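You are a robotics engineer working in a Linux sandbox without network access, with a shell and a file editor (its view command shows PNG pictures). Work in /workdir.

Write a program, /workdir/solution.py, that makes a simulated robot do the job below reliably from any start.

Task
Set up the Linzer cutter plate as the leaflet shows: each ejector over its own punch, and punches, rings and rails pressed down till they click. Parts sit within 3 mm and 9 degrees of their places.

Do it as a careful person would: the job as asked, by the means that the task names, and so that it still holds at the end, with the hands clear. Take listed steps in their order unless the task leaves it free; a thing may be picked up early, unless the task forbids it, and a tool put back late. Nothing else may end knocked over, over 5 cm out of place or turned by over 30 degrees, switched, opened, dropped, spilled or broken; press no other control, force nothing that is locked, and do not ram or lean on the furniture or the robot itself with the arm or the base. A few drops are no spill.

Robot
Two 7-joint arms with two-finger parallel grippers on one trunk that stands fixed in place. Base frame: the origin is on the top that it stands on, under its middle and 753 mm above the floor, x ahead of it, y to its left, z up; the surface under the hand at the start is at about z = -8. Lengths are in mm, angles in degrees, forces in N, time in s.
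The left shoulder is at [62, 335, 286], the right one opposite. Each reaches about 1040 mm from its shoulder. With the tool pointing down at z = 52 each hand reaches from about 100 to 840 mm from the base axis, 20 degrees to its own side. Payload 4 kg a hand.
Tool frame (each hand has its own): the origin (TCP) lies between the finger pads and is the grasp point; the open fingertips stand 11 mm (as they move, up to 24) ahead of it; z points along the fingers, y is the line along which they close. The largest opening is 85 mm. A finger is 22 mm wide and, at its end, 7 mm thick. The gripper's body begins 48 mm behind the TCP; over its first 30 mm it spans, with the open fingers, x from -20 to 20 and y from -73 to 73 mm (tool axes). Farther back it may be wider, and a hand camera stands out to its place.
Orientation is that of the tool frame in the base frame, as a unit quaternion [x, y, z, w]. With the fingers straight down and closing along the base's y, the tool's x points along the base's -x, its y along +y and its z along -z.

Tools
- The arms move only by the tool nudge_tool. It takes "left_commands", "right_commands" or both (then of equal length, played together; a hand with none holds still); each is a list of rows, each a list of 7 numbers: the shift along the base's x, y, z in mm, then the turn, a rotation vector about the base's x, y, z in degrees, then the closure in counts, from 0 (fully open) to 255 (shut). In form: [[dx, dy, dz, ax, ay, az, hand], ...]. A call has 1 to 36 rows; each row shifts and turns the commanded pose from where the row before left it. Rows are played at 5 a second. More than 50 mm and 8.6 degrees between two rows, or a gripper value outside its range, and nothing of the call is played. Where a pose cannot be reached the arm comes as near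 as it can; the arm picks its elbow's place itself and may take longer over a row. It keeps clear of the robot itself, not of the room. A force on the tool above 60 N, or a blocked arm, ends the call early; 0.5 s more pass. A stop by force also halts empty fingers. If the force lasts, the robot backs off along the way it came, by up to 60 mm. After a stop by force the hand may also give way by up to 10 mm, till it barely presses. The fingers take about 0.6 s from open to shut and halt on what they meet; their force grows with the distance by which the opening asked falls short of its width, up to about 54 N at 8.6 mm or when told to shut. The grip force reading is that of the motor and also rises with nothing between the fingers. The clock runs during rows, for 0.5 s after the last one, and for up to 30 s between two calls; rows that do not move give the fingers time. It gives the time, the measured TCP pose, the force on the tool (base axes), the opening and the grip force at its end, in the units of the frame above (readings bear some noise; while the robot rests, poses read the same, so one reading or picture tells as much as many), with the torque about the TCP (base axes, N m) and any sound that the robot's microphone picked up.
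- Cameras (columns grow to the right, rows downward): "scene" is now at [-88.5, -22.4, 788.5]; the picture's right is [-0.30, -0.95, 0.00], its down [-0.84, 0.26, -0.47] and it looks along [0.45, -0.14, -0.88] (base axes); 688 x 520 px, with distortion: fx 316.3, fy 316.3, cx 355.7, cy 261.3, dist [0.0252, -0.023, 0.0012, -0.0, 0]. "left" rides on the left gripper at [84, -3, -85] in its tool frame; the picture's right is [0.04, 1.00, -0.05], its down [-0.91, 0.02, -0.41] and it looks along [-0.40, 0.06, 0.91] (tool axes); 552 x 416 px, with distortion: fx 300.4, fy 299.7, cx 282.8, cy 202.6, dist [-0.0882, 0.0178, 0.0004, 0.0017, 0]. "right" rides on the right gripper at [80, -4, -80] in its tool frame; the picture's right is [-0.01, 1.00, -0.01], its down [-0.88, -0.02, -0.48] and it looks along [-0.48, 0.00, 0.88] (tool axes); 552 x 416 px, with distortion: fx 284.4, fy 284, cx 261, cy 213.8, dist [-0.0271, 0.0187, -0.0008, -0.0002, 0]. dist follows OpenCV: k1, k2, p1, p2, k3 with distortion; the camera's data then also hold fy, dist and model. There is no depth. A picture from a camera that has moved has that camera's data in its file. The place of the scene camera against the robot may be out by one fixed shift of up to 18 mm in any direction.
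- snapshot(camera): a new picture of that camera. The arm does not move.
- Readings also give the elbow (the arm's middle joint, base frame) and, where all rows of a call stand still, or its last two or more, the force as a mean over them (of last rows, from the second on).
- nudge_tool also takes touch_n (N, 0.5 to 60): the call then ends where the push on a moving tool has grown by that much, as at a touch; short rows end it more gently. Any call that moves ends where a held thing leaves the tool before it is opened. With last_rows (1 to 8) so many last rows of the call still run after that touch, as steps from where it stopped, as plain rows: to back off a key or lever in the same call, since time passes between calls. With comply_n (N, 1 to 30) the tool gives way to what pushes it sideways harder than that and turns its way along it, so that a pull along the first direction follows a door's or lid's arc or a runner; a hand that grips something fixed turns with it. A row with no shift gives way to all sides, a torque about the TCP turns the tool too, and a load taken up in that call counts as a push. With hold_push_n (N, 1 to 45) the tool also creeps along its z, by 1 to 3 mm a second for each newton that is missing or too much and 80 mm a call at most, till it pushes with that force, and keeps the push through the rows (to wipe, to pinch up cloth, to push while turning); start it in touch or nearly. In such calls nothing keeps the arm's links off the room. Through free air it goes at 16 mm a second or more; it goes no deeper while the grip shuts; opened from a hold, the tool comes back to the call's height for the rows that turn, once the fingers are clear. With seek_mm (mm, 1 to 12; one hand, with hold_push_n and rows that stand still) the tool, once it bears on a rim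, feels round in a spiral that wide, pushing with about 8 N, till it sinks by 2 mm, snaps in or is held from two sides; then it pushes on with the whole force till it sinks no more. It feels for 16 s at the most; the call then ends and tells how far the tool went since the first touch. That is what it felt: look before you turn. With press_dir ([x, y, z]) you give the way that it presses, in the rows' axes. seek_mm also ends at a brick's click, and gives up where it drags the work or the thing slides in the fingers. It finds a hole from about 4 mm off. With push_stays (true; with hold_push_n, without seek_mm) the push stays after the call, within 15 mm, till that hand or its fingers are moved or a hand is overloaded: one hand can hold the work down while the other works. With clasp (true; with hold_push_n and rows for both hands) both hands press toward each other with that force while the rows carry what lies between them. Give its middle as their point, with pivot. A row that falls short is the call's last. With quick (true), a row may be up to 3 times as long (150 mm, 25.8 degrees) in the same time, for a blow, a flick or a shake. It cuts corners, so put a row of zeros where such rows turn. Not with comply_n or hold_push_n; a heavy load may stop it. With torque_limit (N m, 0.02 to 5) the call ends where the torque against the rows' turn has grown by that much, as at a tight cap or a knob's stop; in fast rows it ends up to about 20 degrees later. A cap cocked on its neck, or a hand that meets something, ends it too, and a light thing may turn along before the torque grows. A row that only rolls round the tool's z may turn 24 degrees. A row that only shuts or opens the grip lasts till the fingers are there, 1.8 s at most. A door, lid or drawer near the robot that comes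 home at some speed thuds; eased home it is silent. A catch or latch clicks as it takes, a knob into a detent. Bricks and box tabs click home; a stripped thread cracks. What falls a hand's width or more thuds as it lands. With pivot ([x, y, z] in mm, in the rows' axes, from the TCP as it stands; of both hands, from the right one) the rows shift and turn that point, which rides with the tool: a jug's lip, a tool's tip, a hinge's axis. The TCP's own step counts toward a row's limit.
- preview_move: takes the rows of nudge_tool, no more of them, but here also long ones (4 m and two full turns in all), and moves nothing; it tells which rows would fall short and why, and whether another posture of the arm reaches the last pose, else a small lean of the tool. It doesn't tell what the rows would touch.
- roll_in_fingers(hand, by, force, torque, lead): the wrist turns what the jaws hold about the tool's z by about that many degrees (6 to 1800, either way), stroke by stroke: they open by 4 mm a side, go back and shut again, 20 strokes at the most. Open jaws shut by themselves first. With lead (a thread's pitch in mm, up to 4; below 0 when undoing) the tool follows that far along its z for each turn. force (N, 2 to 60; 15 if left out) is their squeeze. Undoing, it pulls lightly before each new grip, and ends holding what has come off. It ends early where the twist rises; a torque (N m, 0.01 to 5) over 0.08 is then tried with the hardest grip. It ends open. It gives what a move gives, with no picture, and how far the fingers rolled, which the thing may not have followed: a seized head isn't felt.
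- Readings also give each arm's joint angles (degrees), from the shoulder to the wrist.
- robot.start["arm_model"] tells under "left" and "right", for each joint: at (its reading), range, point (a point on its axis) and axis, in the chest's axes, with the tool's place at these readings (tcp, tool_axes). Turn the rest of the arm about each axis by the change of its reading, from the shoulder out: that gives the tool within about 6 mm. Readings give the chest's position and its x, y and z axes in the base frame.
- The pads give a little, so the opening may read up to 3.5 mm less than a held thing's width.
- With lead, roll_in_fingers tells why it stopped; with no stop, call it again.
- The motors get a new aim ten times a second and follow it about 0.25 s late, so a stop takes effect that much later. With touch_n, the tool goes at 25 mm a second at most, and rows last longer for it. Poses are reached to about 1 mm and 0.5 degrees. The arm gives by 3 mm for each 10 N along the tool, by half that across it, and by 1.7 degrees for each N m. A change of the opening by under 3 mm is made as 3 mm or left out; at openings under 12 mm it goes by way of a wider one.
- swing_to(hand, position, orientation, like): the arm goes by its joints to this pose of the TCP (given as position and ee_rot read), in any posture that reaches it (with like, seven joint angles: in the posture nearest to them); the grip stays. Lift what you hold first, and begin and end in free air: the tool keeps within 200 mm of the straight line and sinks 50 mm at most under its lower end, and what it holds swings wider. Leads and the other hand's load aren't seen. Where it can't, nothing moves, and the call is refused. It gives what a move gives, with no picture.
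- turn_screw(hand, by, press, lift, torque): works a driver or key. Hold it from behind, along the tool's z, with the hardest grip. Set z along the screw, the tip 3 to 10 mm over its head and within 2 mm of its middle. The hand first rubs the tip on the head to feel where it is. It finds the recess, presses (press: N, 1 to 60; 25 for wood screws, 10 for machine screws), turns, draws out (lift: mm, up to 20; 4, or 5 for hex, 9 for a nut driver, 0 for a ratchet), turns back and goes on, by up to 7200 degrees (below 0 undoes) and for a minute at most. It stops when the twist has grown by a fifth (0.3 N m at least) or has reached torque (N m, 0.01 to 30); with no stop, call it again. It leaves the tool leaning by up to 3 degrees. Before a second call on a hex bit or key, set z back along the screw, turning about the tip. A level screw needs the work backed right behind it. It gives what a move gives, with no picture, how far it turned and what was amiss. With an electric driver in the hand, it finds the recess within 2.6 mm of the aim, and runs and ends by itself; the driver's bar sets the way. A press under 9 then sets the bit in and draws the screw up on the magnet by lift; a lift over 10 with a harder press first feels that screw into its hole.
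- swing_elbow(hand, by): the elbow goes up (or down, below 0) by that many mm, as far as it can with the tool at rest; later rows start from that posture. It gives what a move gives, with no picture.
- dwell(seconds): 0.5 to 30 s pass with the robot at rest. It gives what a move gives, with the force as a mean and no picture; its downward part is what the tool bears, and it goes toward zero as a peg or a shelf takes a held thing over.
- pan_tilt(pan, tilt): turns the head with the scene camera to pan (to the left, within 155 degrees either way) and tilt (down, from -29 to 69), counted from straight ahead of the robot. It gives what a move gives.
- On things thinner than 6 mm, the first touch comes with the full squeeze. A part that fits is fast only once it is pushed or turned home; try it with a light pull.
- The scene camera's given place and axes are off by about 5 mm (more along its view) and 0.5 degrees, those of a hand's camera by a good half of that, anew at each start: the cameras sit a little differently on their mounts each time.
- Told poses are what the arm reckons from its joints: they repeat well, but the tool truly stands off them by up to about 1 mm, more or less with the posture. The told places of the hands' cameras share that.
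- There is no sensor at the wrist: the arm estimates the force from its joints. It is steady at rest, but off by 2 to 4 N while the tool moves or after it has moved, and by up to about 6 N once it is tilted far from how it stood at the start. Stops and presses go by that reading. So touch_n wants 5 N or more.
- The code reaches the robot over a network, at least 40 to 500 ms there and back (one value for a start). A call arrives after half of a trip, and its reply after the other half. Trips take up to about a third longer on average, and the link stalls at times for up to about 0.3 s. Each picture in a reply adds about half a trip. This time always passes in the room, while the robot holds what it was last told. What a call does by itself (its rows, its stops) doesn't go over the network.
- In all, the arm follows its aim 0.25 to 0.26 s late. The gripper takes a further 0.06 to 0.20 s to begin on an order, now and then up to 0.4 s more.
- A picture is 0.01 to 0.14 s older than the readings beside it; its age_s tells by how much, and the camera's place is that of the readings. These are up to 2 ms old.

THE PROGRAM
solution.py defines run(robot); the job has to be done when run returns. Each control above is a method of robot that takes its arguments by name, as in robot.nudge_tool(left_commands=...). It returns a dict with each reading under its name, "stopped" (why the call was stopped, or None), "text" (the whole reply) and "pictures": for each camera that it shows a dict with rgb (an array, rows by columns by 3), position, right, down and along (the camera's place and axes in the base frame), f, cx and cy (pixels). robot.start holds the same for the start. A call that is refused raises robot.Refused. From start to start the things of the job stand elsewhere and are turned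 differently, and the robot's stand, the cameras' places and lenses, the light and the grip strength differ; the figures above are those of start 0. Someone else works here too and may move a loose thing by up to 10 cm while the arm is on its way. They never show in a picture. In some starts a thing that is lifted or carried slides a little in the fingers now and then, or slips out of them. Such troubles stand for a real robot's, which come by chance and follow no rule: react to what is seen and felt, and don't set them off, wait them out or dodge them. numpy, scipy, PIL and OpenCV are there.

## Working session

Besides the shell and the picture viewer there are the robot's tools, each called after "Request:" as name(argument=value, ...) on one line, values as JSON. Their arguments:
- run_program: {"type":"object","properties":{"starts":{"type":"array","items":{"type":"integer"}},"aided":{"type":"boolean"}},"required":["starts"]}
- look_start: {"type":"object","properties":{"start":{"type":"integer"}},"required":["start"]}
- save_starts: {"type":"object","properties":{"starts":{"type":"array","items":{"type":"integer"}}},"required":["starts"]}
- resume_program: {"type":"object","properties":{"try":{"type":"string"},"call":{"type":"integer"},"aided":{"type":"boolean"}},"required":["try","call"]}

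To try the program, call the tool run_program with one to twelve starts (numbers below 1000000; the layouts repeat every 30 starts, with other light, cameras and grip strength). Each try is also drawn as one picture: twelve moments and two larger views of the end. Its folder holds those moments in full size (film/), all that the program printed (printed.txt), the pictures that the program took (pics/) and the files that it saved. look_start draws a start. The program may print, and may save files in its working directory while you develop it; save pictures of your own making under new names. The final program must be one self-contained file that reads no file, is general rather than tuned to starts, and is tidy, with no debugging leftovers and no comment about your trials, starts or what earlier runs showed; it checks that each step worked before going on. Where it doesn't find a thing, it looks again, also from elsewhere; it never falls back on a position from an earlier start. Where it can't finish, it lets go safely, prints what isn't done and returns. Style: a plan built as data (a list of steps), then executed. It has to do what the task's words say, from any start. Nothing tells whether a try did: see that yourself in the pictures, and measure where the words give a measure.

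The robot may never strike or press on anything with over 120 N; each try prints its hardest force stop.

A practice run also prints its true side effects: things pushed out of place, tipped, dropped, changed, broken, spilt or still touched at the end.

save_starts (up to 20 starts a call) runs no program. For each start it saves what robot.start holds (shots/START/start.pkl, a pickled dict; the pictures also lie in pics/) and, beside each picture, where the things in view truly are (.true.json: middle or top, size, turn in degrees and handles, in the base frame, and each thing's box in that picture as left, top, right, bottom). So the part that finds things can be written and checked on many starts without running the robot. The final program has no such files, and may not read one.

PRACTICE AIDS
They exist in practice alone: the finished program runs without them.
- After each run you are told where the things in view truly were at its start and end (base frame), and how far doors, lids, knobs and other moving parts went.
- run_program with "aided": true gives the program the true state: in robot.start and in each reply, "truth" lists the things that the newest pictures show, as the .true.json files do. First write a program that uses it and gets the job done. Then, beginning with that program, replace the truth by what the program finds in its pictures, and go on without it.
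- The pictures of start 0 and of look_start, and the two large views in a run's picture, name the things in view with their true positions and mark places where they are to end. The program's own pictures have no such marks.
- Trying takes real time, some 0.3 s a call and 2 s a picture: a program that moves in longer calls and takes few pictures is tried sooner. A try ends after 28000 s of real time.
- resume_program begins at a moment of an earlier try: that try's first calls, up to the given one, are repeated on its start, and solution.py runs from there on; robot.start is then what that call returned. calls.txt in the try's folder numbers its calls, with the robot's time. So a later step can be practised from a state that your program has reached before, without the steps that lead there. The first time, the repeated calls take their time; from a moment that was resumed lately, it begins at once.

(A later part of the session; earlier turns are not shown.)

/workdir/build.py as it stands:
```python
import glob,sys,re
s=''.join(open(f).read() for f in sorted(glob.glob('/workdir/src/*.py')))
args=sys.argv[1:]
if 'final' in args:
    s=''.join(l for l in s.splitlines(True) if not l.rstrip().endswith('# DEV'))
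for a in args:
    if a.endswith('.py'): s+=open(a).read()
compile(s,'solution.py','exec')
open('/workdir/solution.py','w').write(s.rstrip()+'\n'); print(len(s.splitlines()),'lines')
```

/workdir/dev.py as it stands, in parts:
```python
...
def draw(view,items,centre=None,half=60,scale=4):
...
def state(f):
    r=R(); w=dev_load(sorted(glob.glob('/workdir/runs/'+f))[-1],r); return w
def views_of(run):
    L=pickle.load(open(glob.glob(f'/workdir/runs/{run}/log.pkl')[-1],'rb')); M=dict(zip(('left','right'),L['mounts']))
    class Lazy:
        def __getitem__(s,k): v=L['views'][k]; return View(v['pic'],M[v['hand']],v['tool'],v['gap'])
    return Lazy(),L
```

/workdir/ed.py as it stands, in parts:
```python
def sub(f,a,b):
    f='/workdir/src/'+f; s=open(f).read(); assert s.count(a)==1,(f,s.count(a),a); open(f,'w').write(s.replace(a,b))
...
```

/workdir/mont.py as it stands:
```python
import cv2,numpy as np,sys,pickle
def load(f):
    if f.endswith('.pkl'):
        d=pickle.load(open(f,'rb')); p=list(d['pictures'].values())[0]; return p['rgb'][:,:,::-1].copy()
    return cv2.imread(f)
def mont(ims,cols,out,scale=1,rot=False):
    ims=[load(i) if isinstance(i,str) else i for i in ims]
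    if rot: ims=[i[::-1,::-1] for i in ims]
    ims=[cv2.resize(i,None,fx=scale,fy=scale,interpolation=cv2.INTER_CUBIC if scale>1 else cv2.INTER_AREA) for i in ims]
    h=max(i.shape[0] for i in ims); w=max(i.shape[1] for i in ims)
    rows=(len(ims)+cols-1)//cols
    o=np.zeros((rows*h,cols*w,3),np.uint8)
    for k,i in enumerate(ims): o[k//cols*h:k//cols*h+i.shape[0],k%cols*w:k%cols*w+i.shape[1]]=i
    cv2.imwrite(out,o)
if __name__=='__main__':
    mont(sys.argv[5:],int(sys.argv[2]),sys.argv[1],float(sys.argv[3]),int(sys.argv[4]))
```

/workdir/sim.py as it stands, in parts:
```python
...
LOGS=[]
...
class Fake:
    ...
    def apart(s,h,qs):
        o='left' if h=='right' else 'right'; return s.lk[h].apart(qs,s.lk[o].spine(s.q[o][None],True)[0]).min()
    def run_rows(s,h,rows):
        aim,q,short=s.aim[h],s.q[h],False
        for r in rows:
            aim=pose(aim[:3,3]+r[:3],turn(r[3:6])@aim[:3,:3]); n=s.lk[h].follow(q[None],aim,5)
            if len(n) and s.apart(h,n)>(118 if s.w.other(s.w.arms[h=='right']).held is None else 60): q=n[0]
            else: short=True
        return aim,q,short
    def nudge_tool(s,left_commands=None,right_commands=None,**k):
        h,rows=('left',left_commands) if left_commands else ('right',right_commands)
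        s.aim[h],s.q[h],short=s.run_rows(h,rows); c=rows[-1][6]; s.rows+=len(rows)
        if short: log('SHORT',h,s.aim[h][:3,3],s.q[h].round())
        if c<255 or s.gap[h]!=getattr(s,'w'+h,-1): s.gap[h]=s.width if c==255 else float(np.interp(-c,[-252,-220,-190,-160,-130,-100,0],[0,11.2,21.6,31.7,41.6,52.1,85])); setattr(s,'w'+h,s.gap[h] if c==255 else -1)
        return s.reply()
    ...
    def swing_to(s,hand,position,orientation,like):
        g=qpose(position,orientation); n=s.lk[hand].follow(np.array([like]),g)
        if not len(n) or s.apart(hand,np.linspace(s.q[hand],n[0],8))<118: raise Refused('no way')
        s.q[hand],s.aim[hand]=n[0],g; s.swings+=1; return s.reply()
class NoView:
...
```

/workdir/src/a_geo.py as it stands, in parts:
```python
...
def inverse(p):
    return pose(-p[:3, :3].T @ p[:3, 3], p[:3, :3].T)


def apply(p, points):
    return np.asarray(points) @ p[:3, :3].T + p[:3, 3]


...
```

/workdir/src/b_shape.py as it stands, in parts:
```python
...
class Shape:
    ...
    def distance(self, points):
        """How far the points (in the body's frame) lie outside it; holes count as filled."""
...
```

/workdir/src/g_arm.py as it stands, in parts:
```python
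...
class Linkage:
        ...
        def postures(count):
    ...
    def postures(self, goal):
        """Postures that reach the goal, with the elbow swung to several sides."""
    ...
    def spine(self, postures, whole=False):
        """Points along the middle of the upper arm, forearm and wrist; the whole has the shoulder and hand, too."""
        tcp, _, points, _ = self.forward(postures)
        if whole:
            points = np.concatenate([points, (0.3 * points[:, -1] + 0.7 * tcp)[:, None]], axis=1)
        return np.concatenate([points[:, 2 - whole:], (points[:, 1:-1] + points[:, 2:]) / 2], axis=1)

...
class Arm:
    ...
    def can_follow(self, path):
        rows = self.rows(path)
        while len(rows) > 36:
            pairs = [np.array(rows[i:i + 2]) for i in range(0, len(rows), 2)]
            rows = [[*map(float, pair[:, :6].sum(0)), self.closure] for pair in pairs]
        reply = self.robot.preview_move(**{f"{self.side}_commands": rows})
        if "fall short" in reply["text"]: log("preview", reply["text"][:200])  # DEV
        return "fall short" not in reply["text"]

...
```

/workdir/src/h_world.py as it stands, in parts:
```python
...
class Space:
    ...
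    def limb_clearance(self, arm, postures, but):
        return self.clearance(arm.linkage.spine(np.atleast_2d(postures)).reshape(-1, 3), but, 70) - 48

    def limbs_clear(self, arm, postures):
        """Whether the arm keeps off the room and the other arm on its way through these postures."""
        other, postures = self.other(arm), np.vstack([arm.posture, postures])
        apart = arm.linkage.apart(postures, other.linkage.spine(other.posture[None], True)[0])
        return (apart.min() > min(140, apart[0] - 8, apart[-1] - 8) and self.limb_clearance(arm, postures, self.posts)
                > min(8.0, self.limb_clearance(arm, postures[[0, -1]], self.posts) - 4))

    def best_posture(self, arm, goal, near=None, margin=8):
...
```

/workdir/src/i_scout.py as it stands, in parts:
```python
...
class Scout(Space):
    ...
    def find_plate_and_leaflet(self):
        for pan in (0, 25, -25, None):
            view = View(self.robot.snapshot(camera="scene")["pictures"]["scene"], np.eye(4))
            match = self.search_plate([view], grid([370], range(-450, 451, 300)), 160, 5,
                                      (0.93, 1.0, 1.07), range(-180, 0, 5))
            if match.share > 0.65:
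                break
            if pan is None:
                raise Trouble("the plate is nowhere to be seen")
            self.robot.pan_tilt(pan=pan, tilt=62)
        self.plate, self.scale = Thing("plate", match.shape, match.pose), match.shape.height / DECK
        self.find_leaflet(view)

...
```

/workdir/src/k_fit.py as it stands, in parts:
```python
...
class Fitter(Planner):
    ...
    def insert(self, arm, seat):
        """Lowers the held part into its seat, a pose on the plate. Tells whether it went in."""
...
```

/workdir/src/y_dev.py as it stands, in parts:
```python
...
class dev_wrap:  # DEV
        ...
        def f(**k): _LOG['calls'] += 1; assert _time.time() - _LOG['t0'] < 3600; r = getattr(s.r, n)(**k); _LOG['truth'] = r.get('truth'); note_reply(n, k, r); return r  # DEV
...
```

```bash
cd /workdir && f=runs/031_start618/log.txt; n=$(grep -n "fingers met" $f | head -1 | cut -d: -f1); sed -n "$((n-14)),$((n+62))p" $f | grep -v "travel\|press " | cut -c1-250; echo ------; f=runs/031_start899/log.txt; n=$(grep -n "cannot reach" $f | head -1 | cut -d: -f1); sed -n "$((n-14)),$((n+16))p" $f | cut -c1-220
```

```text
[945 v75]   reply right nudge_tool 2 {} 732.0 [357.2, -246.5, 58.4] F [-0.7, 0.6, 19.5] gap 41.5 ['heard: snap']
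[947 v75]   reply right nudge_tool 2 {} 733.2 [357.5, -246.5, 60.0] F [-1.8, -0.1, 0.6] gap 37.9 ['stopped in row 2 (right hand): the held thing left the tool; the commanded pose is now the measured one']
[949 v75] ===== ring round an ejector call 474
[949 v75] grip ring tilt 1 seat right cost 2.0 w 49.3 open 63.3 z [-0.01  0.01 -1.  ] x [-0.37 -0.93 -0.01] goal [ 351. -172.    7.]
[953 v75] grip ring tilt 1 seat right cost 2.0 w 49.3 open 63.3 z [-0.01  0.01 -1.  ] x [-0.37 -0.93 -0.01] goal [ 351. -172.    7.]
[964 v77] inspect ring right {'ring': (0.63, 2.91)} moved [-0.15  0.12 -0.4 ] [0.75, 0.51]
[964 v77] grip ring tilt 1 seat right cost 2.8 w 49.3 open 63.3 z [-0.02  0.   -1.  ] x [ 0.78  0.62 -0.01] goal [ 351. -172.    7.]
[969 v78] standoff 0.72 558 [-1.1  -0.14 -0.33] [ 305.54 -467.53   19.93]
[973 v78]   reply right nudge_tool 6 {'touch_n': 12} 765.8 [306.6, -467.7, 52.4] F [-2.1, -0.5, 4.4] gap 63.1 ['stopped in row 6 (right hand): the force on the tool changed by as much as was asked; the commanded pose now l']
[973 v78] TROUBLE the fingers met something on their way to the ring
[976 v78] grip ring tilt 0 seat right cost 2.5 w 49.3 open 63.3 z [ 0.  0. -1.] x [-0.37 -0.93 -0.  ] goal [ 351. -172.    7.]
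[985 v80] inspect ring right {'ring': (0.69, 3.05)} moved [0.62 0.4  0.69] [0.75, 0.63]
[985 v80] grip ring tilt 1 seat right cost 3.0 w 49.3 open 63.3 z [-0.   -0.01 -1.  ] x [-0.37 -0.93  0.01] goal [ 351. -172.    7.]
[988 v81] standoff 0.67 559 [ 0.2  -0.22 -0.01] [ 306.55 -467.33   20.42]
[992 v81]   reply right nudge_tool 7 {'touch_n': 12} 786.6 [307.8, -467.5, 52.6] F [-1.9, -0.2, 2.9] gap 63.6 ['stopped in row 7 (right hand): the force on the tool changed by as much as was asked; the commanded pose now l']
[992 v81] TROUBLE the fingers met something on their way to the ring
[996 v81] grip ring tilt 0 seat right cost 6.4 w 49.3 open 63.3 z [-0. -0. -1.] x [-0.78 -0.62  0.  ] goal [ 351. -172.    7.]
[1006 v83] inspect ring right {'ring': (0.69, 3.03)} moved [-0.05 -0.01  0.06] [0.71, 0.66]
[1007 v83] grip ring tilt 1 seat right cost 6.9 w 49.3 open 63.3 z [-0.01 -0.01 -1.  ] x [ 0.13 -0.99  0.01] goal [ 351. -172.    7.]
[1010 v84] standoff 0.74 551 [-0.01  0.13 -0.2 ] [ 306.46 -467.2    20.41]
[1014 v84]   reply right nudge_tool 6 {'touch_n': 12} 813.0 [306.2, -467.6, 51.8] F [-0.9, -1.2, 4.9] gap 64.1 ['stopped in row 6 (right hand): the force on the tool changed by as much as was asked; the commanded pose now l']
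[1014 v84] TROUBLE the fingers met something on their way to the ring
[1029 v87] assign ring [ 306. -467.   21.] 0.66 2.6 []
[1029 v87] grip ring tilt 0 seat left cost 6.7 w 49.3 open 63.3 z [-0.18 -0.47 -0.87] x [ 0.32  0.8  -0.5 ] goal [ 351. -172.    7.]
[1048 v89] inspect ring left {'ring': (0.79, 3.38)} moved [ 0.92 -1.07 -0.88] [0.8, 0.77]
[1049 v89] grip ring tilt 0 seat left cost 12.0 w 49.3 open 63.3 z [-0.19 -0.46 -0.87] x [ 0.31  0.81 -0.5 ] goal [ 351. -172.    7.]
[1057 v90] standoff 0.8 436 [-0.97 -0.19 -0.18] [ 306.14 -468.52   20.43]
[1061 v90]   reply left nudge_tool 6 {'touch_n': 12} 869.4 [311.3, -460.6, 52.4] F [-0.2, 0.2, 1.0] gap 63.6 ['stopped in row 6 (left hand): the force on the tool changed by as much as was asked; the commanded pose now li']
[1061 v90] TROUBLE the fingers met something on their way to the ring
[1065 v90] grip ring tilt 0 seat right cost 10.3 w 49.3 open 63.3 z [ 0.  0. -1.] x [-0.78 -0.62 -0.  ] goal [ 351. -172.    7.]
[1080 v92] inspect ring right {'ring': (0.6, 2.83)} moved [ 0.38  1.92 -0.17] [0.5, 0.71]
[1081 v92] grip ring tilt 1 seat right cost 11.3 w 49.3 open 63.3 z [-0.18 -0.04 -0.98] x [ 0.97  0.16 -0.18] goal [ 351. -172.    7.]
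[1083 v93] standoff 0.69 534 [-0.54 -0.43 -0.02] [ 305.97 -466.98   20.94]
[1087 v93]   reply right nudge_tool 7 {'touch_n': 12} 901.2 [308.0, -466.5, 42.0] F [-0.7, -2.2, 2.4] gap 62.9 []
[1089 v93] closed ring 49.2 expected 49.3 F [-0.6 -2.3  2.5] 30.5
[1098 v94] hold ring 0.76 221 [0.76 0.37 0.93] [0.25 0.07 0.77] gap 49.2
[1098 v94] hold ring 0.77 225 [0.59 0.39 1.14] [ 0.32 -0.04  0.89] gap 49.2
[1098 v94] plate 0.88 850 [-0.09  0.39 -0.19] 0.02
[1104 v94] above off [-0.34 -0.15 23.07] [-0.13  0.09  0.47] F [-1.5 -1.9  1.2] gap 49.2 click 2
[1110 v94]   reply right nudge_tool 12 {'touch_n': 7} 916.5 [351.6, -173.3, 45.7] F [-0.5, -2.2, 2.9] gap 49.2 ['stopped in row 12 (right hand): the force on the tool changed by as much as was asked; the commanded pose now ']
[1110 v94] lowered off [-0.14 -0.15  2.17] [-0.1  -0.07  0.46] F [-0.5 -2.2  2.9] gap 49.2 click 2
[1115 v95] plate 0.89 835 [0.11 0.03 0.1 ] -0.01
[1115 v95] seated? ring 0.91 [-0.63 -0.05  0.91] [ 0.24 -0.78  0.67] click 2 
[1120 v95]   reply right nudge_tool 4 {'touch_n': 7} 926.6 [350.7, -171.7, 60.6] F [-0.8, -1.7, 2.6] gap 38.4 ['stopped in row 4 (right hand): the force on the tool changed by as much as was asked; the commanded pose now l']
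[1120 v95] touched ring [-0.38  0.27  1.74] [-0.8 -1.7  2.6]
[1131 v95]   reply right nudge_tool 1 {} 930.2 [351.7, -171.6, 59.5] F [1.0, -2.0, 27.0] gap 36.5 ['heard: snap']
[1133 v95]   reply right nudge_tool 2 {} 931.6 [351.1, -172.1, 59.8] F [-1.2, -1.4, 1.1] gap 37.9 ['stopped in row 2 (right hand): the held thing left the tool; the commanded pose is now the measured one']
[1135 v95] ===== ring round an ejector call 598
------
[1137 v83]   reply right nudge_tool 7 {'touch_n': 12} 851.8 [421.7, -587.6, 30.9] F [1.9, -1.1, -0.3] gap 42.8 []
[1139 v83] closed rail 29.6 expected 28.9 F [ 1.6 -1.1  0.4] 80.6
[1142 v83] handover 5.0 [ 331.69 -130.55  111.26]
[1154 v83] travel right [ 331.69 -130.55  111.26] 17 [ -4.  32.   0. 139. -77.  46.  78.] [-3.  0. -4.  0. -0. -2.  0.] 2.0
[1155 v84] hold rail 0.95 293 [-0.01  0.35 -0.06] [0.27 0.66 0.35] gap 29.6
[1155 v84] hold rail 0.95 295 [-4.03  0.31 -0.08] [0.42 0.87 0.37] gap 29.6
[1161 v84] travel left [400.31 -12.55 207.18] 9 [ 20.  23.   0. 118. -69.  46.  35.] [ 8. -0. 10.  0. -2.  4.  2.] 1.0
[1167 v84]   reply left nudge_tool 7 {'touch_n': 12} 869.6 [399.5, -103.9, 115.1] F [-0.1, 1.5, -0.9] gap 49.1 []
[1169 v84] closed rail 18.5 expected 18.3 F [-0.2  3.2  0. ] 80.5
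[1179 v84] travel right [ 183.03 -668.29  210.49] 16 [-70.  14.   0. 110.  -0.  56.   0.] [ 33.   2.  41.   1. -12.   1.  13.] 1.0
[1184 v84] travel left [ 343.31 -299.43   96.85] 15 [66. 65. -0. 36.  0. 79. 27.] [  5.   1.  19.  -0. -18.   2.   7.] 1.0
[1185 v85] hold rail 0.83 278 [-0.14 -0.03 -0.06] [-0.34  0.35 -0.05] gap 18.5
[1185 v85] hold rail 0.84 283 [-0.2   0.04 -0.47] [-0.51  0.28 -0.08] gap 18.5
[1185 v85] plate 0.89 664 [ 1.3   0.41 -0.53] 0.03
[1185 v85] TROUBLE the left hand cannot reach there
[1195 v85] travel left [289.99 -89.53  74.87] 15 [ 61.  39.  -0.  97.   0.  44. -58.] [ 25.   5.  40.   1. -35.   7.  30.] 2.0
[1196 v86] hold rail 0.62 155 [-0.23  0.29  0.11] [ 0.24 -0.27  0.09] gap 18.5
[1196 v86] hold rail 0.63 159 [-0.16  0.36  0.72] [ 0.1  -0.03  0.06] gap 18.5
[1199 v86]   reply left nudge_tool 6 {'touch_n': 9} 896.0 [289.9, -89.4, 44.7] F [-0.9, 1.2, 0.8] gap 18.5 []
[1201 v86]   reply left nudge_tool 4 {'touch_n': 7} 897.6 [289.7, -89.8, 39.5] F [1.1, 1.7, 4.6] gap 18.5 []
[1205 v86] grip rail tilt 0 seat right cost 2.2 w 18.3 open 32.3 z [-0.  0. -1.] x [ 1.   -0.06 -0.  ] goal [ 404. -303.    4.]
[1207 v86] travel left [398.19 206.87 215.  ] 11 [ 57.  16.  47. 111. -13.  59.  16.] [ 1.  0.  1.  0. -0. -0.  0.] 0.0
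[1211 v86] travel right [287.21 -74.45 125.44] 20 [  44.   18.    0.  125.   -8.   32. -132.] [10.  0. 12.  0. -7.  1.  7.] 1.0
[1216 v87] travel right [ 291.85 -105.37  125.44] 24 [ 47.  21.   0. 120.   5.  43.  35.] [-22.   3. -28.  -1.  15.   3. -16.] 1.0
[1218 v88] inspect rail right {'rail': (0.75, 2.79)} moved [-0.37 -0.69  1.16] [0.77, 0.74]
[1218 v88] grip rail tilt 0 seat right cost 3.0 w 18.3 open 32.3 z [-0.    0.01 -1.  ] x [ 1.   -0.06 -0.  ] goal [ 404. -303.    4.]
[1222 v88] travel right [289.16 -91.11  85.28] 13 [ 46.  25.  -0. 126.  -1.  29. -49.] [-3.  0. -4. -0.  3.  0. -4.] 0.0
[1222 v89] standoff 0.71 969 [ 0.07 -0.08 -0.1 ] [289.28 -90.74  18.18]
[1226 v89]   reply right nudge_tool 7 {'touch_n': 12} 927.4 [289.6, -91.3, 39.9] F [-0.3, 1.4, 1.8] gap 32.8 []
[1228 v89] closed rail 18.5 expected 18.3 F [0.3 1.1 3.4] 80.8
[1234 v89] travel right [ 344.59 -299.64   95.94] 13 [  6.  19.   0. 133.   1.  28. -99.] [ 18.   1.  22.   1. -15.   1.  16.] 1.0
```

```bash
cd /workdir && f=runs/031_start618/log.txt; grep "assign\|inspect ring" $f | cut -c1-200; cat > /tmp/s.py <<'E'
exec(open('/workdir/dev.py').read())
w=state('031_start618/state00[45]*.pkl')
vs,L=views_of('031_start618')
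ims=[draw(vs[k],[(p.shape,p.pose) for p in w.parts if p.pose is not None],scale=1) for k in (3,4,5,6)]
cv2.imwrite('v/a.png',np.vstack([np.hstack(ims[:2]),np.hstack(ims[2:])]))
for p in w.parts: print(p.name,None if p.pose is None else p.middle)
E
python3 /tmp/s.py
```

```text
[185 v14] assign rail [ 406. -519.   20.] 0.67 3.0 []
[204 v14] assign rail [ 507. -590.   15.] 0.76 2.8 [(0.25, 1.6)]
[231 v14] assign diamond ejector [301. -44.  12.] 0.85 3.6 []
[232 v14] assign heart ejector [327.  46.  13.] 0.85 3.5 []
[233 v14] assign star ejector [426. 188.   9.] 0.82 2.8 [(0.26, 2.0)]
[240 v14] assign ring [ 307. -467.   20.] 0.7 3.4 []
[241 v14] assign ring [ 316. -703.    8.] 0.77 2.8 []
[241 v14] assign ring [303. -38.  16.] 0.28 1.3 [(0.39, 1.3)]
[268 v14] assign diamond punch [352. 144.  16.] 0.8 3.1 []
[269 v14] assign star punch [219.  75.  20.] 0.68 2.8 []
[270 v14] assign heart punch [134. -49.   4.] 0.67 2.6 [(0.49, 1.7)]
[612 v50] assign star ejector [411. 121.  13.] 0.79 3.3 [(0.74, 1.4)]
[756 v67] inspect ring right {'ring': (0.66, 2.95)} moved [-0.43  0.13  0.45] [0.68, 0.64]
[897 v72] inspect ring right {'ring': (0.68, 2.71)} moved [-0.31  0.6   0.28] [0.71, 0.66]
[964 v77] inspect ring right {'ring': (0.63, 2.91)} moved [-0.15  0.12 -0.4 ] [0.75, 0.51]
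[985 v80] inspect ring right {'ring': (0.69, 3.05)} moved [0.62 0.4  0.69] [0.75, 0.63]
[1006 v83] inspect ring right {'ring': (0.69, 3.03)} moved [-0.05 -0.01  0.06] [0.71, 0.66]
[1029 v87] assign ring [ 306. -467.   21.] 0.66 2.6 []
[1048 v89] inspect ring left {'ring': (0.79, 3.38)} moved [ 0.92 -1.07 -0.88] [0.8, 0.77]
[1080 v92] inspect ring right {'ring': (0.6, 2.83)} moved [ 0.38  1.92 -0.17] [0.5, 0.71]
[1174 v105] assign ring [ 250. -458.   19.] 0.65 2.6 [(0.1, 0.9)]
[1186 v107] inspect ring right {'ring': (0.65, 2.95)} moved [-0.18 -0.27  1.41] [0.69, 0.63]
star punch [219.06  75.07  19.72]
heart punch [133.69 -49.31   4.08]
diamond punch [352.25 143.54  15.58]
star ejector [425.73 188.36   9.32]
heart ejector [326.79  46.28  12.72]
diamond ejector [300.97 -44.22  12.47]
ring [ 306.6  -467.46   20.48]
ring [ 315.96 -702.69    7.97]
ring None
rail [ 406.29 -519.24   19.92]
rail [ 506.67 -589.95   14.74]
```

View /workdir/v/a.png

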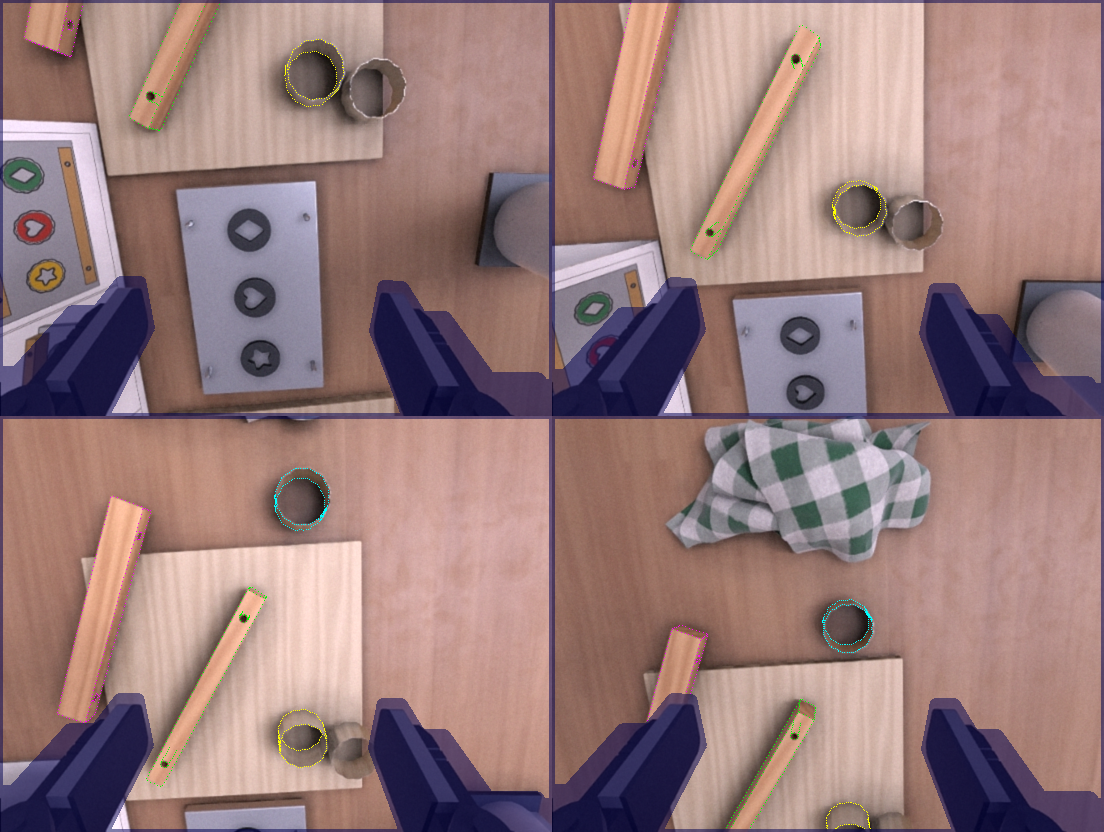

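```bash
cd /workdir && cat runs/029_start805/printed.txt runs/029_start867/printed.txt; cat ed.py; sed -n 80,120p sim.py; cat > /tmp/e.py <<'E'
import sys; sys.path.insert(0,'/workdir')
from ed import *
sub('h_world','''        return (apart.min() > min(140, apart[0] - 8, apart[-1] - 8) and self.limb_clearance(arm, postures, self.posts)
                > min(8.0, self.limb_clearance(arm, postures[[0, -1]], self.posts) - 4))
''','''        at_first, least = (self.limb_clearance(arm, some, self.posts) for some in (postures[0], postures))
        return apart.min() > min(140, apart[0] - 8, apart[-1] - 8) and least > min(4.0, at_first - 4)
''')
E
grep -n "def sub" -A8 ed.py
```

```text
Trying again: the star punch slipped out.
Trying again: the diamond punch has moved.
Trying again: the ring does not click there.
Trying again: the ring does not click there.
Trying again: the ring slipped out.
The cutter plate is set up.
Trying again: the left hand did not get there.
Trying again: the ring does not click there.
The cutter plate is set up.
def sub(f,a,b):
    f='/workdir/src/'+f; s=open(f).read(); assert s.count(a)==1,(f,s.count(a),a); open(f,'w').write(s.replace(a,b))
def between(f,a,b,new):
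    f='/workdir/src/'+f; s=open(f).read(); i=s.index(a); j=s.index(b,i) if b else len(s); open(f,'w').write(s[:i]+new+s[j:])
            part=Part(kind,a if a in FIGURES else '',s.scale); h=np.diff(t['foot_top_z'])[0]; R=turn(Z*rng.uniform(0,360))
            if kind=='rail': R=turn(Z*t['yaw'])@turn(X*(t['tilt'] if 45<t['tilt']<135 else 0))
            elif kind=='punch' and 55<t['tilt']<125:
                hull=part.shape.outline[ConvexHull(part.shape.outline).vertices]; L=norm(np.roll(hull,-1,0)-hull); n=side_normals(hull)[rng.choice(len(L),p=L**2/(L**2).sum())]
                R=R@turn_onto(np.r_[n,0],-Z)
            elif t['tilt']>125 and kind=='punch': R=R@turn(180*X)
            elif 5<t['tilt']<175:
                b=min(s.boards,key=lambda b:norm(b.middle-t['centre'])); loc=apply(inverse(b.pose),t['centre'])[:2]; i=abs(loc).argmax()
                R=turn(np.cross(Z,b.pose[:3,i])*np.sign(loc[i])*min(t['tilt'],180-t['tilt']))@R
            if kind=='punch' and 85<t['tilt']<95: t['foot_top_z'][0]=s.floor+(s.boards[0].shape.height if t['centre'][2]-s.floor>16 else 0)
            at=pose(t['centre'],R)@pose(-part.shape.middle); part.pose=shifted(at,Z*(t['foot_top_z'][0]-apply(at,part.shape.corners)[:,2].min())) if kind!='rail' else at; s.parts.append(part)
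        for part,x in zip([p for p in s.parts if p.kind=='ring'],rng.permutation([-PITCH,0,PITCH])): part.native=x
def rehearse(k,seed=0):
    LOGS.clear(); t=time.time(); r=Fake(k%40); w=r.w=Sim(r); w.setup(k%40,np.random.default_rng(k)); done=0
    with contextlib.redirect_stdout(sys.stdout if VERB else io.StringIO()):
        for step in make_plan(w.pockets,w.scale):
            log('=====',step.part)
            if any(p.name==step.part and not p.seated for p in w.parts) and not w.fit_part(step.part,step.seats): break
            done+=1
        w.withdraw()
    from collections import Counter
    H=np.array(r.high or [[0,0,0]])
    print(k,'done',done,f'{time.time()-t:.0f}s rows',r.rows,'swings',r.swings,'detours',LOGS.count('detour'),'short',sum(l.startswith('SHORT') for l in LOGS),'lee',r.lee.round(),'carries',len(H),'high',np.sort(H[:,0])[-3:],'rows',H[:,2].sum(),'defl',max([0]+[int(l.split()[2]) for l in LOGS if l.startswith('deflect')]),dict(Counter(l[12:] for l in LOGS if l.startswith('TROUBLE') and 'click' not in l)),flush=True)
    return w
if __name__=='__main__':
    for k in sys.argv[1:]: w=rehearse(int(k))
1:def sub(f,a,b):
2-    f='/workdir/src/'+f; s=open(f).read(); assert s.count(a)==1,(f,s.count(a),a); open(f,'w').write(s.replace(a,b))
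3-def between(f,a,b,new):
4-    f='/workdir/src/'+f; s=open(f).read(); i=s.index(a); j=s.index(b,i) if b else len(s); open(f,'w').write(s[:i]+new+s[j:])
```

```bash
cd /workdir && for r in 029 031; do ls runs/${r}_start867/pics | grep png | sort -n | sed -n 17,36p | tr '\n' ' ' | sed 's/.png//g'; echo; sed -n 52,112p runs/${r}_start867/calls.txt | sed 's/nudge_tool/N/;s/preview_move/P/;s/snapshot/S/;s/ s / /' | tr '\n' ';'; echo; done; awk '/=====/{n++} n==1' runs/031_start867/log.txt | cut -c1-200 | head -24
```

```text
055_left 059_left 063_left 067_left 070_left 080_left 088_left 093_left 111_left 115_left 118_left 128_left 139_left 142_left 145_left 154_left 162_left 166_left 183_left 187_left 
52 112.0 P;53 117.8 N;54 118.1 S;55 119.6 P;56 122.7 N;57 123.0 S;58 124.7 N;59 125.9 N;60 128.2 N;61 129.6 N;62 131.2 N;63 131.6 P;64 133.7 N;65 134.0 S;66 136.0 N;67 137.1 N;68 138.1 N;69 139.1 N;70 140.2 N;71 141.8 N;72 142.2 S;73 143.8 N;74 145.7 N;75 147.3 N;76 147.6 S;77 149.5 N;78 149.8 P;79 151.2 N;80 152.3 N;81 153.9 N;82 154.9 N;83 156.5 N;84 157.7 N;85 159.3 N;86 160.9 N;87 162.2 N;88 164.5 N;89 166.3 N;90 167.8 P;91 170.8 N;92 171.1 S;93 171.7 P;94 177.7 N;95 178.0 S;96 180.2 P;97 181.6 N;98 182.0 S;99 183.6 N;100 184.8 N;101 185.9 N;102 187.9 N;103 189.3 N;104 190.9 N;105 191.3 P;106 196.9 N;107 197.3 S;108 198.7 N;109 200.7 N;110 202.3 N;111 204.0 N;112 205.8 N;
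055_left 059_left 063_left 067_left 070_left 080_left 088_left 093_left 111_left 115_left 118_left 127_left 138_left 141_left 144_left 153_left 163_left 168_left 171_left 175_left 
52 110.0 P;53 115.8 N;54 116.1 S;55 117.8 P;56 120.8 N;57 121.2 S;58 122.8 N;59 124.0 N;60 126.0 N;61 127.5 N;62 129.2 N;63 129.5 P;64 131.6 N;65 131.9 S;66 134.0 N;67 135.1 N;68 136.1 N;69 137.1 N;70 138.1 N;71 139.8 N;72 140.1 S;73 142.2 N;74 144.0 N;75 145.6 N;76 145.9 S;77 148.1 N;78 148.4 P;79 150.0 N;80 151.1 N;81 152.1 N;82 153.7 N;83 154.9 N;84 156.6 N;85 158.0 N;86 159.7 N;87 161.1 N;88 163.1 N;89 164.8 N;90 166.3 P;91 169.3 N;92 169.7 S;93 170.2 P;94 176.3 N;95 176.6 S;96 179.1 P;97 180.5 N;98 180.9 S;99 182.5 N;100 183.8 N;101 185.8 N;102 187.1 N;103 188.9 N;104 189.4 P;105 194.8 N;106 195.1 S;107 196.5 N;108 198.6 N;109 200.2 N;110 201.4 N;111 203.3 N;112 204.9 N;
[277 v14] ===== star punch in its pocket call 48
[278 v14] grip star punch tilt 1 seat left cost 1.6 w 24.1 open 38.1 z [-0.02  0.01 -1.  ] x [-0.36 -0.93 -0.01] goal [ 361. -207.   13.]
[299 v14] travel left [ 213.   -144.43   79.51] 14 [ 65.  44.   0.  88. -14.  55. -55.] [  9.   0.  14.   0. -11.   3.   9.] 1.0
[304 v15] travel left [ 239.66 -138.71   79.51] 24 [76. 39. -0. 98. 18. 41. 91.] [-11.   2. -17.  -1.  15.   4. -12.] 0.0
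[306 v16] inspect star punch left {'star punch': (0.66, 3.16), 'heart punch': (0.43, 2.28), 'diamond punch': (0.53, 2.57)} moved [-0.29  0.26  0.7 ] [0.72, 0.6]
[306 v16] end star punch 1.0 0.2798862213067784
[306 v16] end star punch -1.0 0.065
[306 v16] grip star punch tilt 1 seat left cost 1.9 w 24.1 open 38.1 z [-0.02 -0.   -1.  ] x [-0.36 -0.93  0.01] goal [ 361. -207.   13.]
[309 v16] travel left [ 226.25 -140.77   80.55] 10 [70. 40. -0. 93. -1. 47. 43.] [-5.  1. -9. -1.  8.  1. -6.] 1.0
[309 v17] standoff 0.62 332 [-0.17  0.26  0.02] [ 226.01 -141.03   14.2 ]
[313 v17]   reply left nudge_tool 6 {'touch_n': 12} 126.0 [225.5, -140.3, 35.6] F [1.5, -1.4, 0.4] gap 38.7 []
[314 v17] closed star punch 24.4 expected 24.1 F [ 1.7 -1.5  0.7] 39.6
[318 v17] travel left [ 360.91 -205.68   87.43] 5 [60. 53. -0. 64. -0. 63. 67.] [ -5.   1. -12.  -0.  11.   1.  -7.] 1.0
[319 v18] hold star punch 0.77 179 [0.67 0.39 0.25] [-0.3  -0.73  0.86] gap 24.4
[319 v18] hold star punch 0.77 178 [-0.22  0.35  1.69] [-0.21 -0.26  1.09] gap 24.4
[319 v18]   so [0.91 0.35 0.  ]
[319 v18] plate 0.91 1574 [ 0.13  0.03 -0.68] 0.02
[326 v18] above off [-0.08 -0.58  7.99] [-0.46 -0.15  0.23] F [ 0.7 -0.7 -0.6] gap 24.4 click 0
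[327 v18]   reply left nudge_tool 4 {'touch_n': 7} 139.8 [361.5, -205.3, 50.8] F [0.1, 1.9, 5.1] gap 24.4 []
[327 v18] lowered off [-0.38 -0.38  2.39] [-0.35 -0.1   0.23] F [0.1 1.9 5.1] gap 24.4 click 0
[328 v19] hold star punch 0.69 141 [-0.47 -0.29 -0.01] [-0.04 -0.93  0.46] gap 24.4
[328 v19] hold star punch 0.71 149 [-2.56 -0.34  2.91] [ 0.36 -0.44  1.23] gap 24.4
[328 v19]   so [0.53 0.05 0.  ]
[333 v20] plate 0.91 1600 [-0.14  0.15  0.26] 0.01
```

```bash
cd /workdir && python3 - <<'E'
for r in ('029_start867','031_start867'):
    L=[l.split() for l in open(f'runs/{r}/calls.txt')]
    L=[l for l in L if l and l[0].isdigit()]
    s=''.join({'nudge_tool':'n','preview_move':'p','snapshot':'S','swing_to':'W'}.get(l[3],'?') for l in L)
    print(r,L[0])
    for i in range(0,len(s),100): print(i+int(L[0][0]),s[i:i+100])
E
ls runs/029_start867/pics | grep png | sort -n | tr '\n' ' ' | sed 's/.png//g;s/_left/L/g;s/_right/R/g'
```

```text
029_start867 ['1', '0.2', 's', 'snapshot']
1 SpnpnSpnSpnSpnSpnSpnSpnSpnpnSpnSpnnSpnSpnSpnSpnSpnSpnSpnSnnnnnpnSnnnnnnSnnnSnpnnnnnnnnnnnpnSpnSpnSnn
101 nnnnpnSnnnnnnpnSpnSpnSnnnnnpnSnnnnnnSnnnSnpnnnnnnnnnnpnSpnSpnSnnnnnpnSnnnnnnpnpnpnSpnSpnSnnnnnpnSnnn
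201 nnnSnnnSnpnnnnnnnnnnpnpnSpnSpnSnnnnnpnSnnnnnnnnnSpnpnnSpnSpnSnnnnnnpnSnnnnnnnnnSpnSpnSpnSnnnnnpnSnnn
301 nnnnnnSpnSpnSpnSnnnnnpnSnnnnnnnnnSnpnnnnnnnnnnnnnnnnpnSpnSpnSnnnnnpnSnnnnnnnnnSnpnnnnnnnnnnnnnnnnnnn
401 npnSpnSpnSnnnnnnnpnSnnnnnnnnnSnpnnnnnnnnnnnnnnnnnpnSpnSpnSnnnnnnpnSnnnnnSnpnnnnnnnnnnnnnnpnSpnSpnSnn
501 nnnnnpnSnpnnnnnnpnpnSpnnnnnnnnnnSnpnnnnnnnnnnnnnpnpnSpnSpnSnnnnnpnSpnnnnnnnnnnSnpnnnnnnnnnnpn
031_start867 ['1', '0.2', 's', 'snapshot']
1 SpnpnSpnSpnSpnSpnSpnSpnSpnpnSpnSpnnSpnSpnSpnSpnSpnSpnSpnSnnnnnpnSnnnnnnSnnnSnpnnnnnnnnnnnpnSpnSpnSnn
101 nnnpnSnnnnnnpnSpnSpnSnnnnnpnSnnnnnnnnSnnnSpnSpnSpnSnnnnnpnSnnnnnnpnpnSpnSnWnSnnnnnpnSnnnnnnSnnnSnpnn
201 nnnnnnnnnpnpnSpnSpnSnnnnnnpnSnnnnnnnnnSpnnWWWnSpnSpnSnnnnnnpnSnnnnnnnnnSpnSpnSpnSnnnnnnnpnSnnnnnnnnn
301 SpnSpnSpnSnnnnnnnnpnSnnnnnnnnnSnpnnnnnnnnnnpnnnnnnnnnnnnpnSpnSpnSnnnnnnnnnpnSnnnnnnnnnSnpnnnnnnnnnnn
401 nnnnnpnSpnSpnSnnnnnpnSnnnnnnnnnSnpnnnnnnnnnnnnnnnpnSpnSpnSnnnnnpnSnnnnnnnnnnnSnpnnnnnnnnnnnnnnnpnSpn
501 SpnSnnnnnpnSnpnnnnnnpnpnSpnnnnnnnnnnSnpnnnnnnnnnnnnnpnpnSpnSpnSnnnnnnpnSpnnnnnnnnnnSnpnnnnnnnnnnpn
000L 000R 000_scene 001_scene 008R 011R 016R 019R 023R 026R 030R 036L 039L 045L 048L 052L 055L 059L 063L 067L 070L 080L 088L 093L 111L 115L 118L 128L 139L 142L 145L 154L 162L 166L 183L 187L 190L 199L 213R 216R 220R 228R 236R 240R 258L 262L 265L 273L 284L 291R 294R 297R 307R 317R 320R 324R 327R 335R 346R 349R 352R 355R 364R 374R 396R 399R 402R 411R 421R 447R 450R 454R 464R 474R 497R 500R 503R 513R 519R 539R 542R 545R 555R 569L 581L 602R 605R 608R 617R 629R 
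```

```bash
cd /workdir && sed -n 174,184p runs/029_start867/calls.txt; cat > solution.py <<'E'
def run(robot):
    print("\n".join(l[:230] for l in robot.start["text"].split("\n") if not l.startswith(("right", "chest", "head")))[:1200])
    raise SystemExit("diagnosis only")
E
python3 - <<'E'
for r in ('029_start805',):
    L=[l.split() for l in open(f'runs/{r}/calls.txt')]
    L=[l for l in L if l and l[0].isdigit()]
    s=''.join({'nudge_tool':'n','preview_move':'p','snapshot':'S','swing_to':'W'}.get(l[3],'?') for l in L)
    for i in range(0,len(s),100): print(i+int(L[0][0]),s[i:i+100])
    print([l for l in L if len(l)>4])
E
```

```text
174 306.9 s nudge_tool
175 308.7 s nudge_tool
176 310.4 s nudge_tool
177 310.8 s preview_move
178 312.2 s nudge_tool
179 312.6 s preview_move
180 317.2 s nudge_tool
181 317.6 s preview_move
182 324.6 s nudge_tool
183 325.0 s snapshot
184 325.5 s preview_move
1 SpnpnSnWWnSnWWWWnSpnSpnSpnSpnSpnpnSpnSpnSpnSpnSpnSpnSpnpnnSpnSpnSnnnnnnpnnnnpnpnSpnSpnSpnpnSpnSpnSnn
101 nnnnnWWWWnSnnnnnnnWWWnSpnSpnSnnnnnnnWWWnSnnnnnnpnSpnSpnSnnnnnnpnSnnnnnnnWWWnSpnSpnSnnnnnnpnSnnSnnnSn
201 pnnnnnnnnnnnnnpnSpnSpnSnnnnnnnWWWWnSnnnnnnpnnpnSpnSpnSnnnnnpnSnnnnnnSnnnSnpnnnnnnnnnnnpnSpnSpnSpnSpn
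301 SpnSpnSpnSpnSnnnnnpnSnnnnnnpnSpnSpnSnnnnnpnSnnnnnnpnSpnSpnSnnnnnpnSnnnnnnnnSnnnSnpnnnnnnnnnnnpnpnSnW
401 WWnSpnSnnnnnpnSnnnnnnnnnSpnpnSpnSpnSnnnnnnpnSnnnnnnnnnSpnSpnSpnSnnnnnpnSnnnnnnSpnpnSpnSpnSnnnnnnnpnS
501 nnnnnnnnnSnpnnnnnnnnnnnnnnnnnnnpnpnSpnSpnSnnnnnnpnSnnnnnnnnnSnpnnnnnnnnnnnnnnnpnpnSpnSpnSnnnnnpnSnnn
601 nnnnnnSnpnnnnnnnnnnnpnpnSpnSpnSnnnnnnpnnnnpnpnSpnSpnSpnpnSpnSpnSnnnnnnnpnSnnnnnnSnpnnnnnnnnnnnnpnSpn
701 SpnSnnnnnnpnSnnnnnnnnnSnpnnnnnnnnnnnnnnnpnpnSnWWWnSpnSnnnnnnpnSnpnnnnnnpnpnSpnnnnnnSnpnnnnnnnnnnnnnn
801 nnnpnpnSpnSpnSnnnnnnnpnSpnnnnnnnnnnSnpnnnnnnnnnnnnpn
[]
```

Request:
resume_program(try="029_start867", call=178)

```text
start 867: the program crashed; ended at 312 s after 0 calls; force stops 0; side effects: none; picture: runs/032_start867/film.png
truly, at the start (base frame, mm): star ejector middle [467.0, 63.0, 20.0], turned -51.0 degrees; heart ejector middle [351.0, 70.0, 20.0], turned 127.0 degrees; diamond ejector middle [297.0, -96.0, 20.0], turned 42.0 degrees; star punch middle [226.0, -141.0, 14.0], turned -4.0 degrees; fluted ring middle [284.0, -527.0, 26.0], turned -49.0 degrees; heart punch middle [218.0, 67.0, 24.0], turned 99.0 degrees; diamond punch middle [275.0, -38.0, 23.0], turned 105.0 degrees; fluted ring middle [264.0, -677.0, 26.0], turned -177.0 degrees; roller rail middle [381.0, -542.0, 26.0], turned -77.0 degrees; roller rail middle [475.0, -624.0, 21.0], turned 126.0 degrees; punch board middle [339.0, 0.0, 6.0], turned -95.0 degrees; cutter plate leaflet middle [604.0, -285.0, 138.0], turned -91.0 degrees; ring board middle [354.0, -554.0, 6.0], turned -91.0 degrees; cutter plate middle [360.0, -279.0, 13.0], turned -91.0 degrees; green towel middle [292.0, -862.0, 26.0], its own corners [[328.0, -821.0, 3.0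], [186.0, -902.0, 27.0], [313.0, -804.0, 1.0], [438.0, -842.0, 5.0]], 16% lying open
truly, at the end (base frame, mm): star ejector middle [467.0, 63.0, 20.0], turned -51.0 degrees; heart ejector middle [351.0, 70.0, 20.0], turned 127.0 degrees; diamond ejector middle [297.0, -95.0, 20.0], turned 42.0 degrees; star punch middle [362.0, -206.0, 28.0], turned -20.0 degrees; fluted ring middle [284.0, -527.0, 26.0], turned -49.0 degrees; heart punch middle [360.0, -279.0, 28.0], turned -91.0 degrees; fluted ring middle [187.0, -506.0, 14.0], turned -145.0 degrees; diamond punch middle [411.0, -39.0, 26.0], turned 50.0 degrees; fluted ring middle [264.0, -677.0, 26.0], turned -177.0 degrees; roller rail middle [381.0, -542.0, 26.0], turned -77.0 degrees; roller rail middle [475.0, -624.0, 21.0], turned 126.0 degrees; punch board middle [339.0, 0.0, 6.0], turned -95.0 degrees; green towel middle [292.0, -862.0, 26.0], its own corners [[328.0, -821.0, 3.0], [186.0, -902.0, 27.0], [313.0, -804.0, 1.0], [438.0, -842.0, 5.0]], 16% lying open; ring board middle [354.0, -554.0, 6.0], turned -91.0 degrees; cutter plate middle [360.0, -279.0, 13.0], turned -91.0 degrees; cutter plate leaflet middle [604.0, -285.0, 138.0], turned -91.0 degrees
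clock: 312.2
left_position: [446.0, 9.8, 64.9]
left_ee_rot: [-0.388, 0.789, -0.192, -0.436]
left_force: [3.5, -1.4, -1.1]
left_moment: [0.1, 0.42, -0.52]
left_finger_gap: 85.2
left_finger_force: 0.0
left_joint angles: [-7.3, 69.8, -38.7, 78.8, -16.4, 64.6, 121.1]
left_elbow: [450.1, 387.0, 435.0]
left joints allow a turn about the tool's z of: [110.0, -330.0]
the left upper arm leant on something, up to 28 N
stops so far: 1
stopped in row 3 (left hand): the arm was blocked; the commanded pose is now the measured one
diagnosis only
```

```bash
cd /workdir && python3 build.py && python3 - <<'E'
s=open('sim.py').read()
s=s.replace("    def run_rows(s,h,rows):\n","""    def limb(s,h,q):
        if s.w.leaflet is None: return
        c=(round(s.w.limb_clearance(s.w.arms[h=='right'],q,s.w.posts)),h[0],[f.name for f in __import__('traceback').extract_stack()[-9:-4] if f.name not in ('move','shift','play','go','travel')][-1])
        m=s.w.posts[2]; s.mast=min(getattr(s,'mast',99),round(m.shape.distance(apply(inverse(m.pose),s.lk[h].spine(np.atleast_2d(q)).reshape(-1,3))).min()-48))
        s.least=min(getattr(s,'least',(99,)),c)
    def run_rows(s,h,rows,real=False):
""")
s=s.replace("            else: short=True\n","            else: short=True\n            if real: s.limb(h,q)\n")
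s=s.replace("short=s.run_rows(h,rows); c=","short=s.run_rows(h,rows,True); c=")
s=s.replace("        s.q[hand],s.aim[hand]=n[0],g;","        s.limb(hand,np.linspace(s.q[hand],n[0],8)); s.q[hand],s.aim[hand]=n[0],g;")
s=s.replace("'lee',r.lee.round(),'carries',len(H),'high',np.sort(H[:,0])[-3:],'rows',H[:,2].sum(),'defl',max([0]+[int(l.split()[2]) for l in LOGS if l.startswith('deflect')]),","'lee',r.lee.round(),'limb',*r.least,'mast',r.mast,'carries',len(H),")
open('sim.py','w').write(s)
E
nproc; (for k in $(seq 0 29); do echo $k; done | xargs -P2 -n1 sh -c 'timeout 400 python3 sim.py $0 2>&1 | tail -1' | sort -n | cut -c1-200) > /tmp/before.txt; cat /tmp/before.txt
```

```text
2106 lines
2
0 done 11 24s rows 2122 swings 9 detours 0 short 0 lee [44. 44.] limb -21 l let_go mast -18 carries 16 {}
1 done 11 28s rows 2537 swings 43 detours 1 short 0 lee [40. 40.] limb 18 r put_down mast -2 carries 20 {}
2 done 11 25s rows 2296 swings 5 detours 1 short 0 lee [35. 46.] limb -7 r let_go mast -42 carries 18 {}
3 done 11 28s rows 2398 swings 23 detours 0 short 0 lee [46. 47.] limb 16 r put_down mast -61 carries 19 {}
4 done 11 24s rows 2004 swings 19 detours 1 short 0 lee [40. 43.] limb 22 l _press mast -1 carries 17 {}
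5 done 11 27s rows 2273 swings 12 detours 0 short 0 lee [23. 45.] limb 22 l _press mast 6 carries 19 {}
6 done 11 32s rows 2572 swings 11 detours 1 short 0 lee [20. 43.] limb 22 l _press mast -23 carries 20 {}
7 done 11 37s rows 1954 swings 26 detours 0 short 0 lee [21. 40.] limb 22 l _press mast -32 carries 17 {}
8 done 11 41s rows 2221 swings 28 detours 0 short 0 lee [22. 43.] limb -7 l park mast -21 carries 18 {}
9 done 11 22s rows 2313 swings 14 detours 0 short 0 lee [28. 36.] limb -17 l let_go mast -68 carries 19 {}
10 done 11 25s rows 2473 swings 20 detours 0 short 0 lee [39. 42.] limb 22 l _press mast 28 carries 20 {}
11 done 11 31s rows 1957 swings 20 detours 2 short 0 lee [27. 43.] limb 22 l _press mast -44 carries 16 {}
12 done 11 31s rows 1981 swings 12 detours 0 short 0 lee [39. 39.] limb 8 l let_go mast -26 carries 16 {}
13 done 11 27s rows 2036 swings 21 detours 0 short 0 lee [29. 40.] limb 17 l put_down mast -48 carries 16 {}
14 done 11 34s rows 2519 swings 13 detours 0 short 0 lee [23. 23.] limb 9 l watch mast -79 carries 21 {}
15 done 11 34s rows 2092 swings 26 detours 0 short 0 lee [33. 41.] limb 17 l put_down mast -17 carries 17 {}
16 done 11 26s rows 2180 swings 13 detours 2 short 0 lee [43. 43.] limb 16 l put_down mast 33 carries 18 {}
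17 done 11 29s rows 2244 swings 24 detours 1 short 0 lee [34. 38.] limb 9 r let_go mast 8 carries 19 {}
18 done 11 23s rows 2167 swings 11 detours 0 short 0 lee [39. 39.] limb -37 l let_go mast 7 carries 18 {}
19 done 11 29s rows 2074 swings 22 detours 0 short 0 lee [41. 41.] limb 10 r put_down mast -114 carries 16 {}
20 done 11 31s rows 2413 swings 17 detours 1 short 0 lee [45. 49.] limb 0 r let_go mast -105 carries 18 {}
21 done 11 40s rows 2422 swings 15 detours 0 short 0 lee [16. 39.] limb -8 r let_go mast -47 carries 21 {}
22 done 11 34s rows 2306 swings 12 detours 0 short 0 lee [28. 54.] limb 22 l _press mast -19 carries 18 {}
23 done 11 35s rows 2270 swings 14 detours 2 short 0 lee [17. 29.] limb 22 l _press mast 0 carries 19 {'left hand has no clear way': 1}
24 done 11 27s rows 2240 swings 11 detours 1 short 0 lee [16. 29.] limb 18 l put_down mast -62 carries 17 {}
25 done 11 31s rows 2055 swings 11 detours 0 short 0 lee [25. 38.] limb 22 l _press mast -40 carries 17 {}
26 done 11 27s rows 2257 swings 16 detours 0 short 0 lee [21. 45.] limb 18 l watch mast -10 carries 18 {}
27 done 11 25s rows 1971 swings 17 detours 0 short 0 lee [42. 42.] limb -8 l park mast -30 carries 17 {}
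28 done 11 32s rows 2457 swings 17 detours 0 short 0 lee [30. 43.] limb 18 l put_down mast -3 carries 20 {}
29 done 11 26s rows 2156 swings 14 detours 0 short 0 lee [43. 43.] limb 17 l park mast -19 carries 18 {}
```

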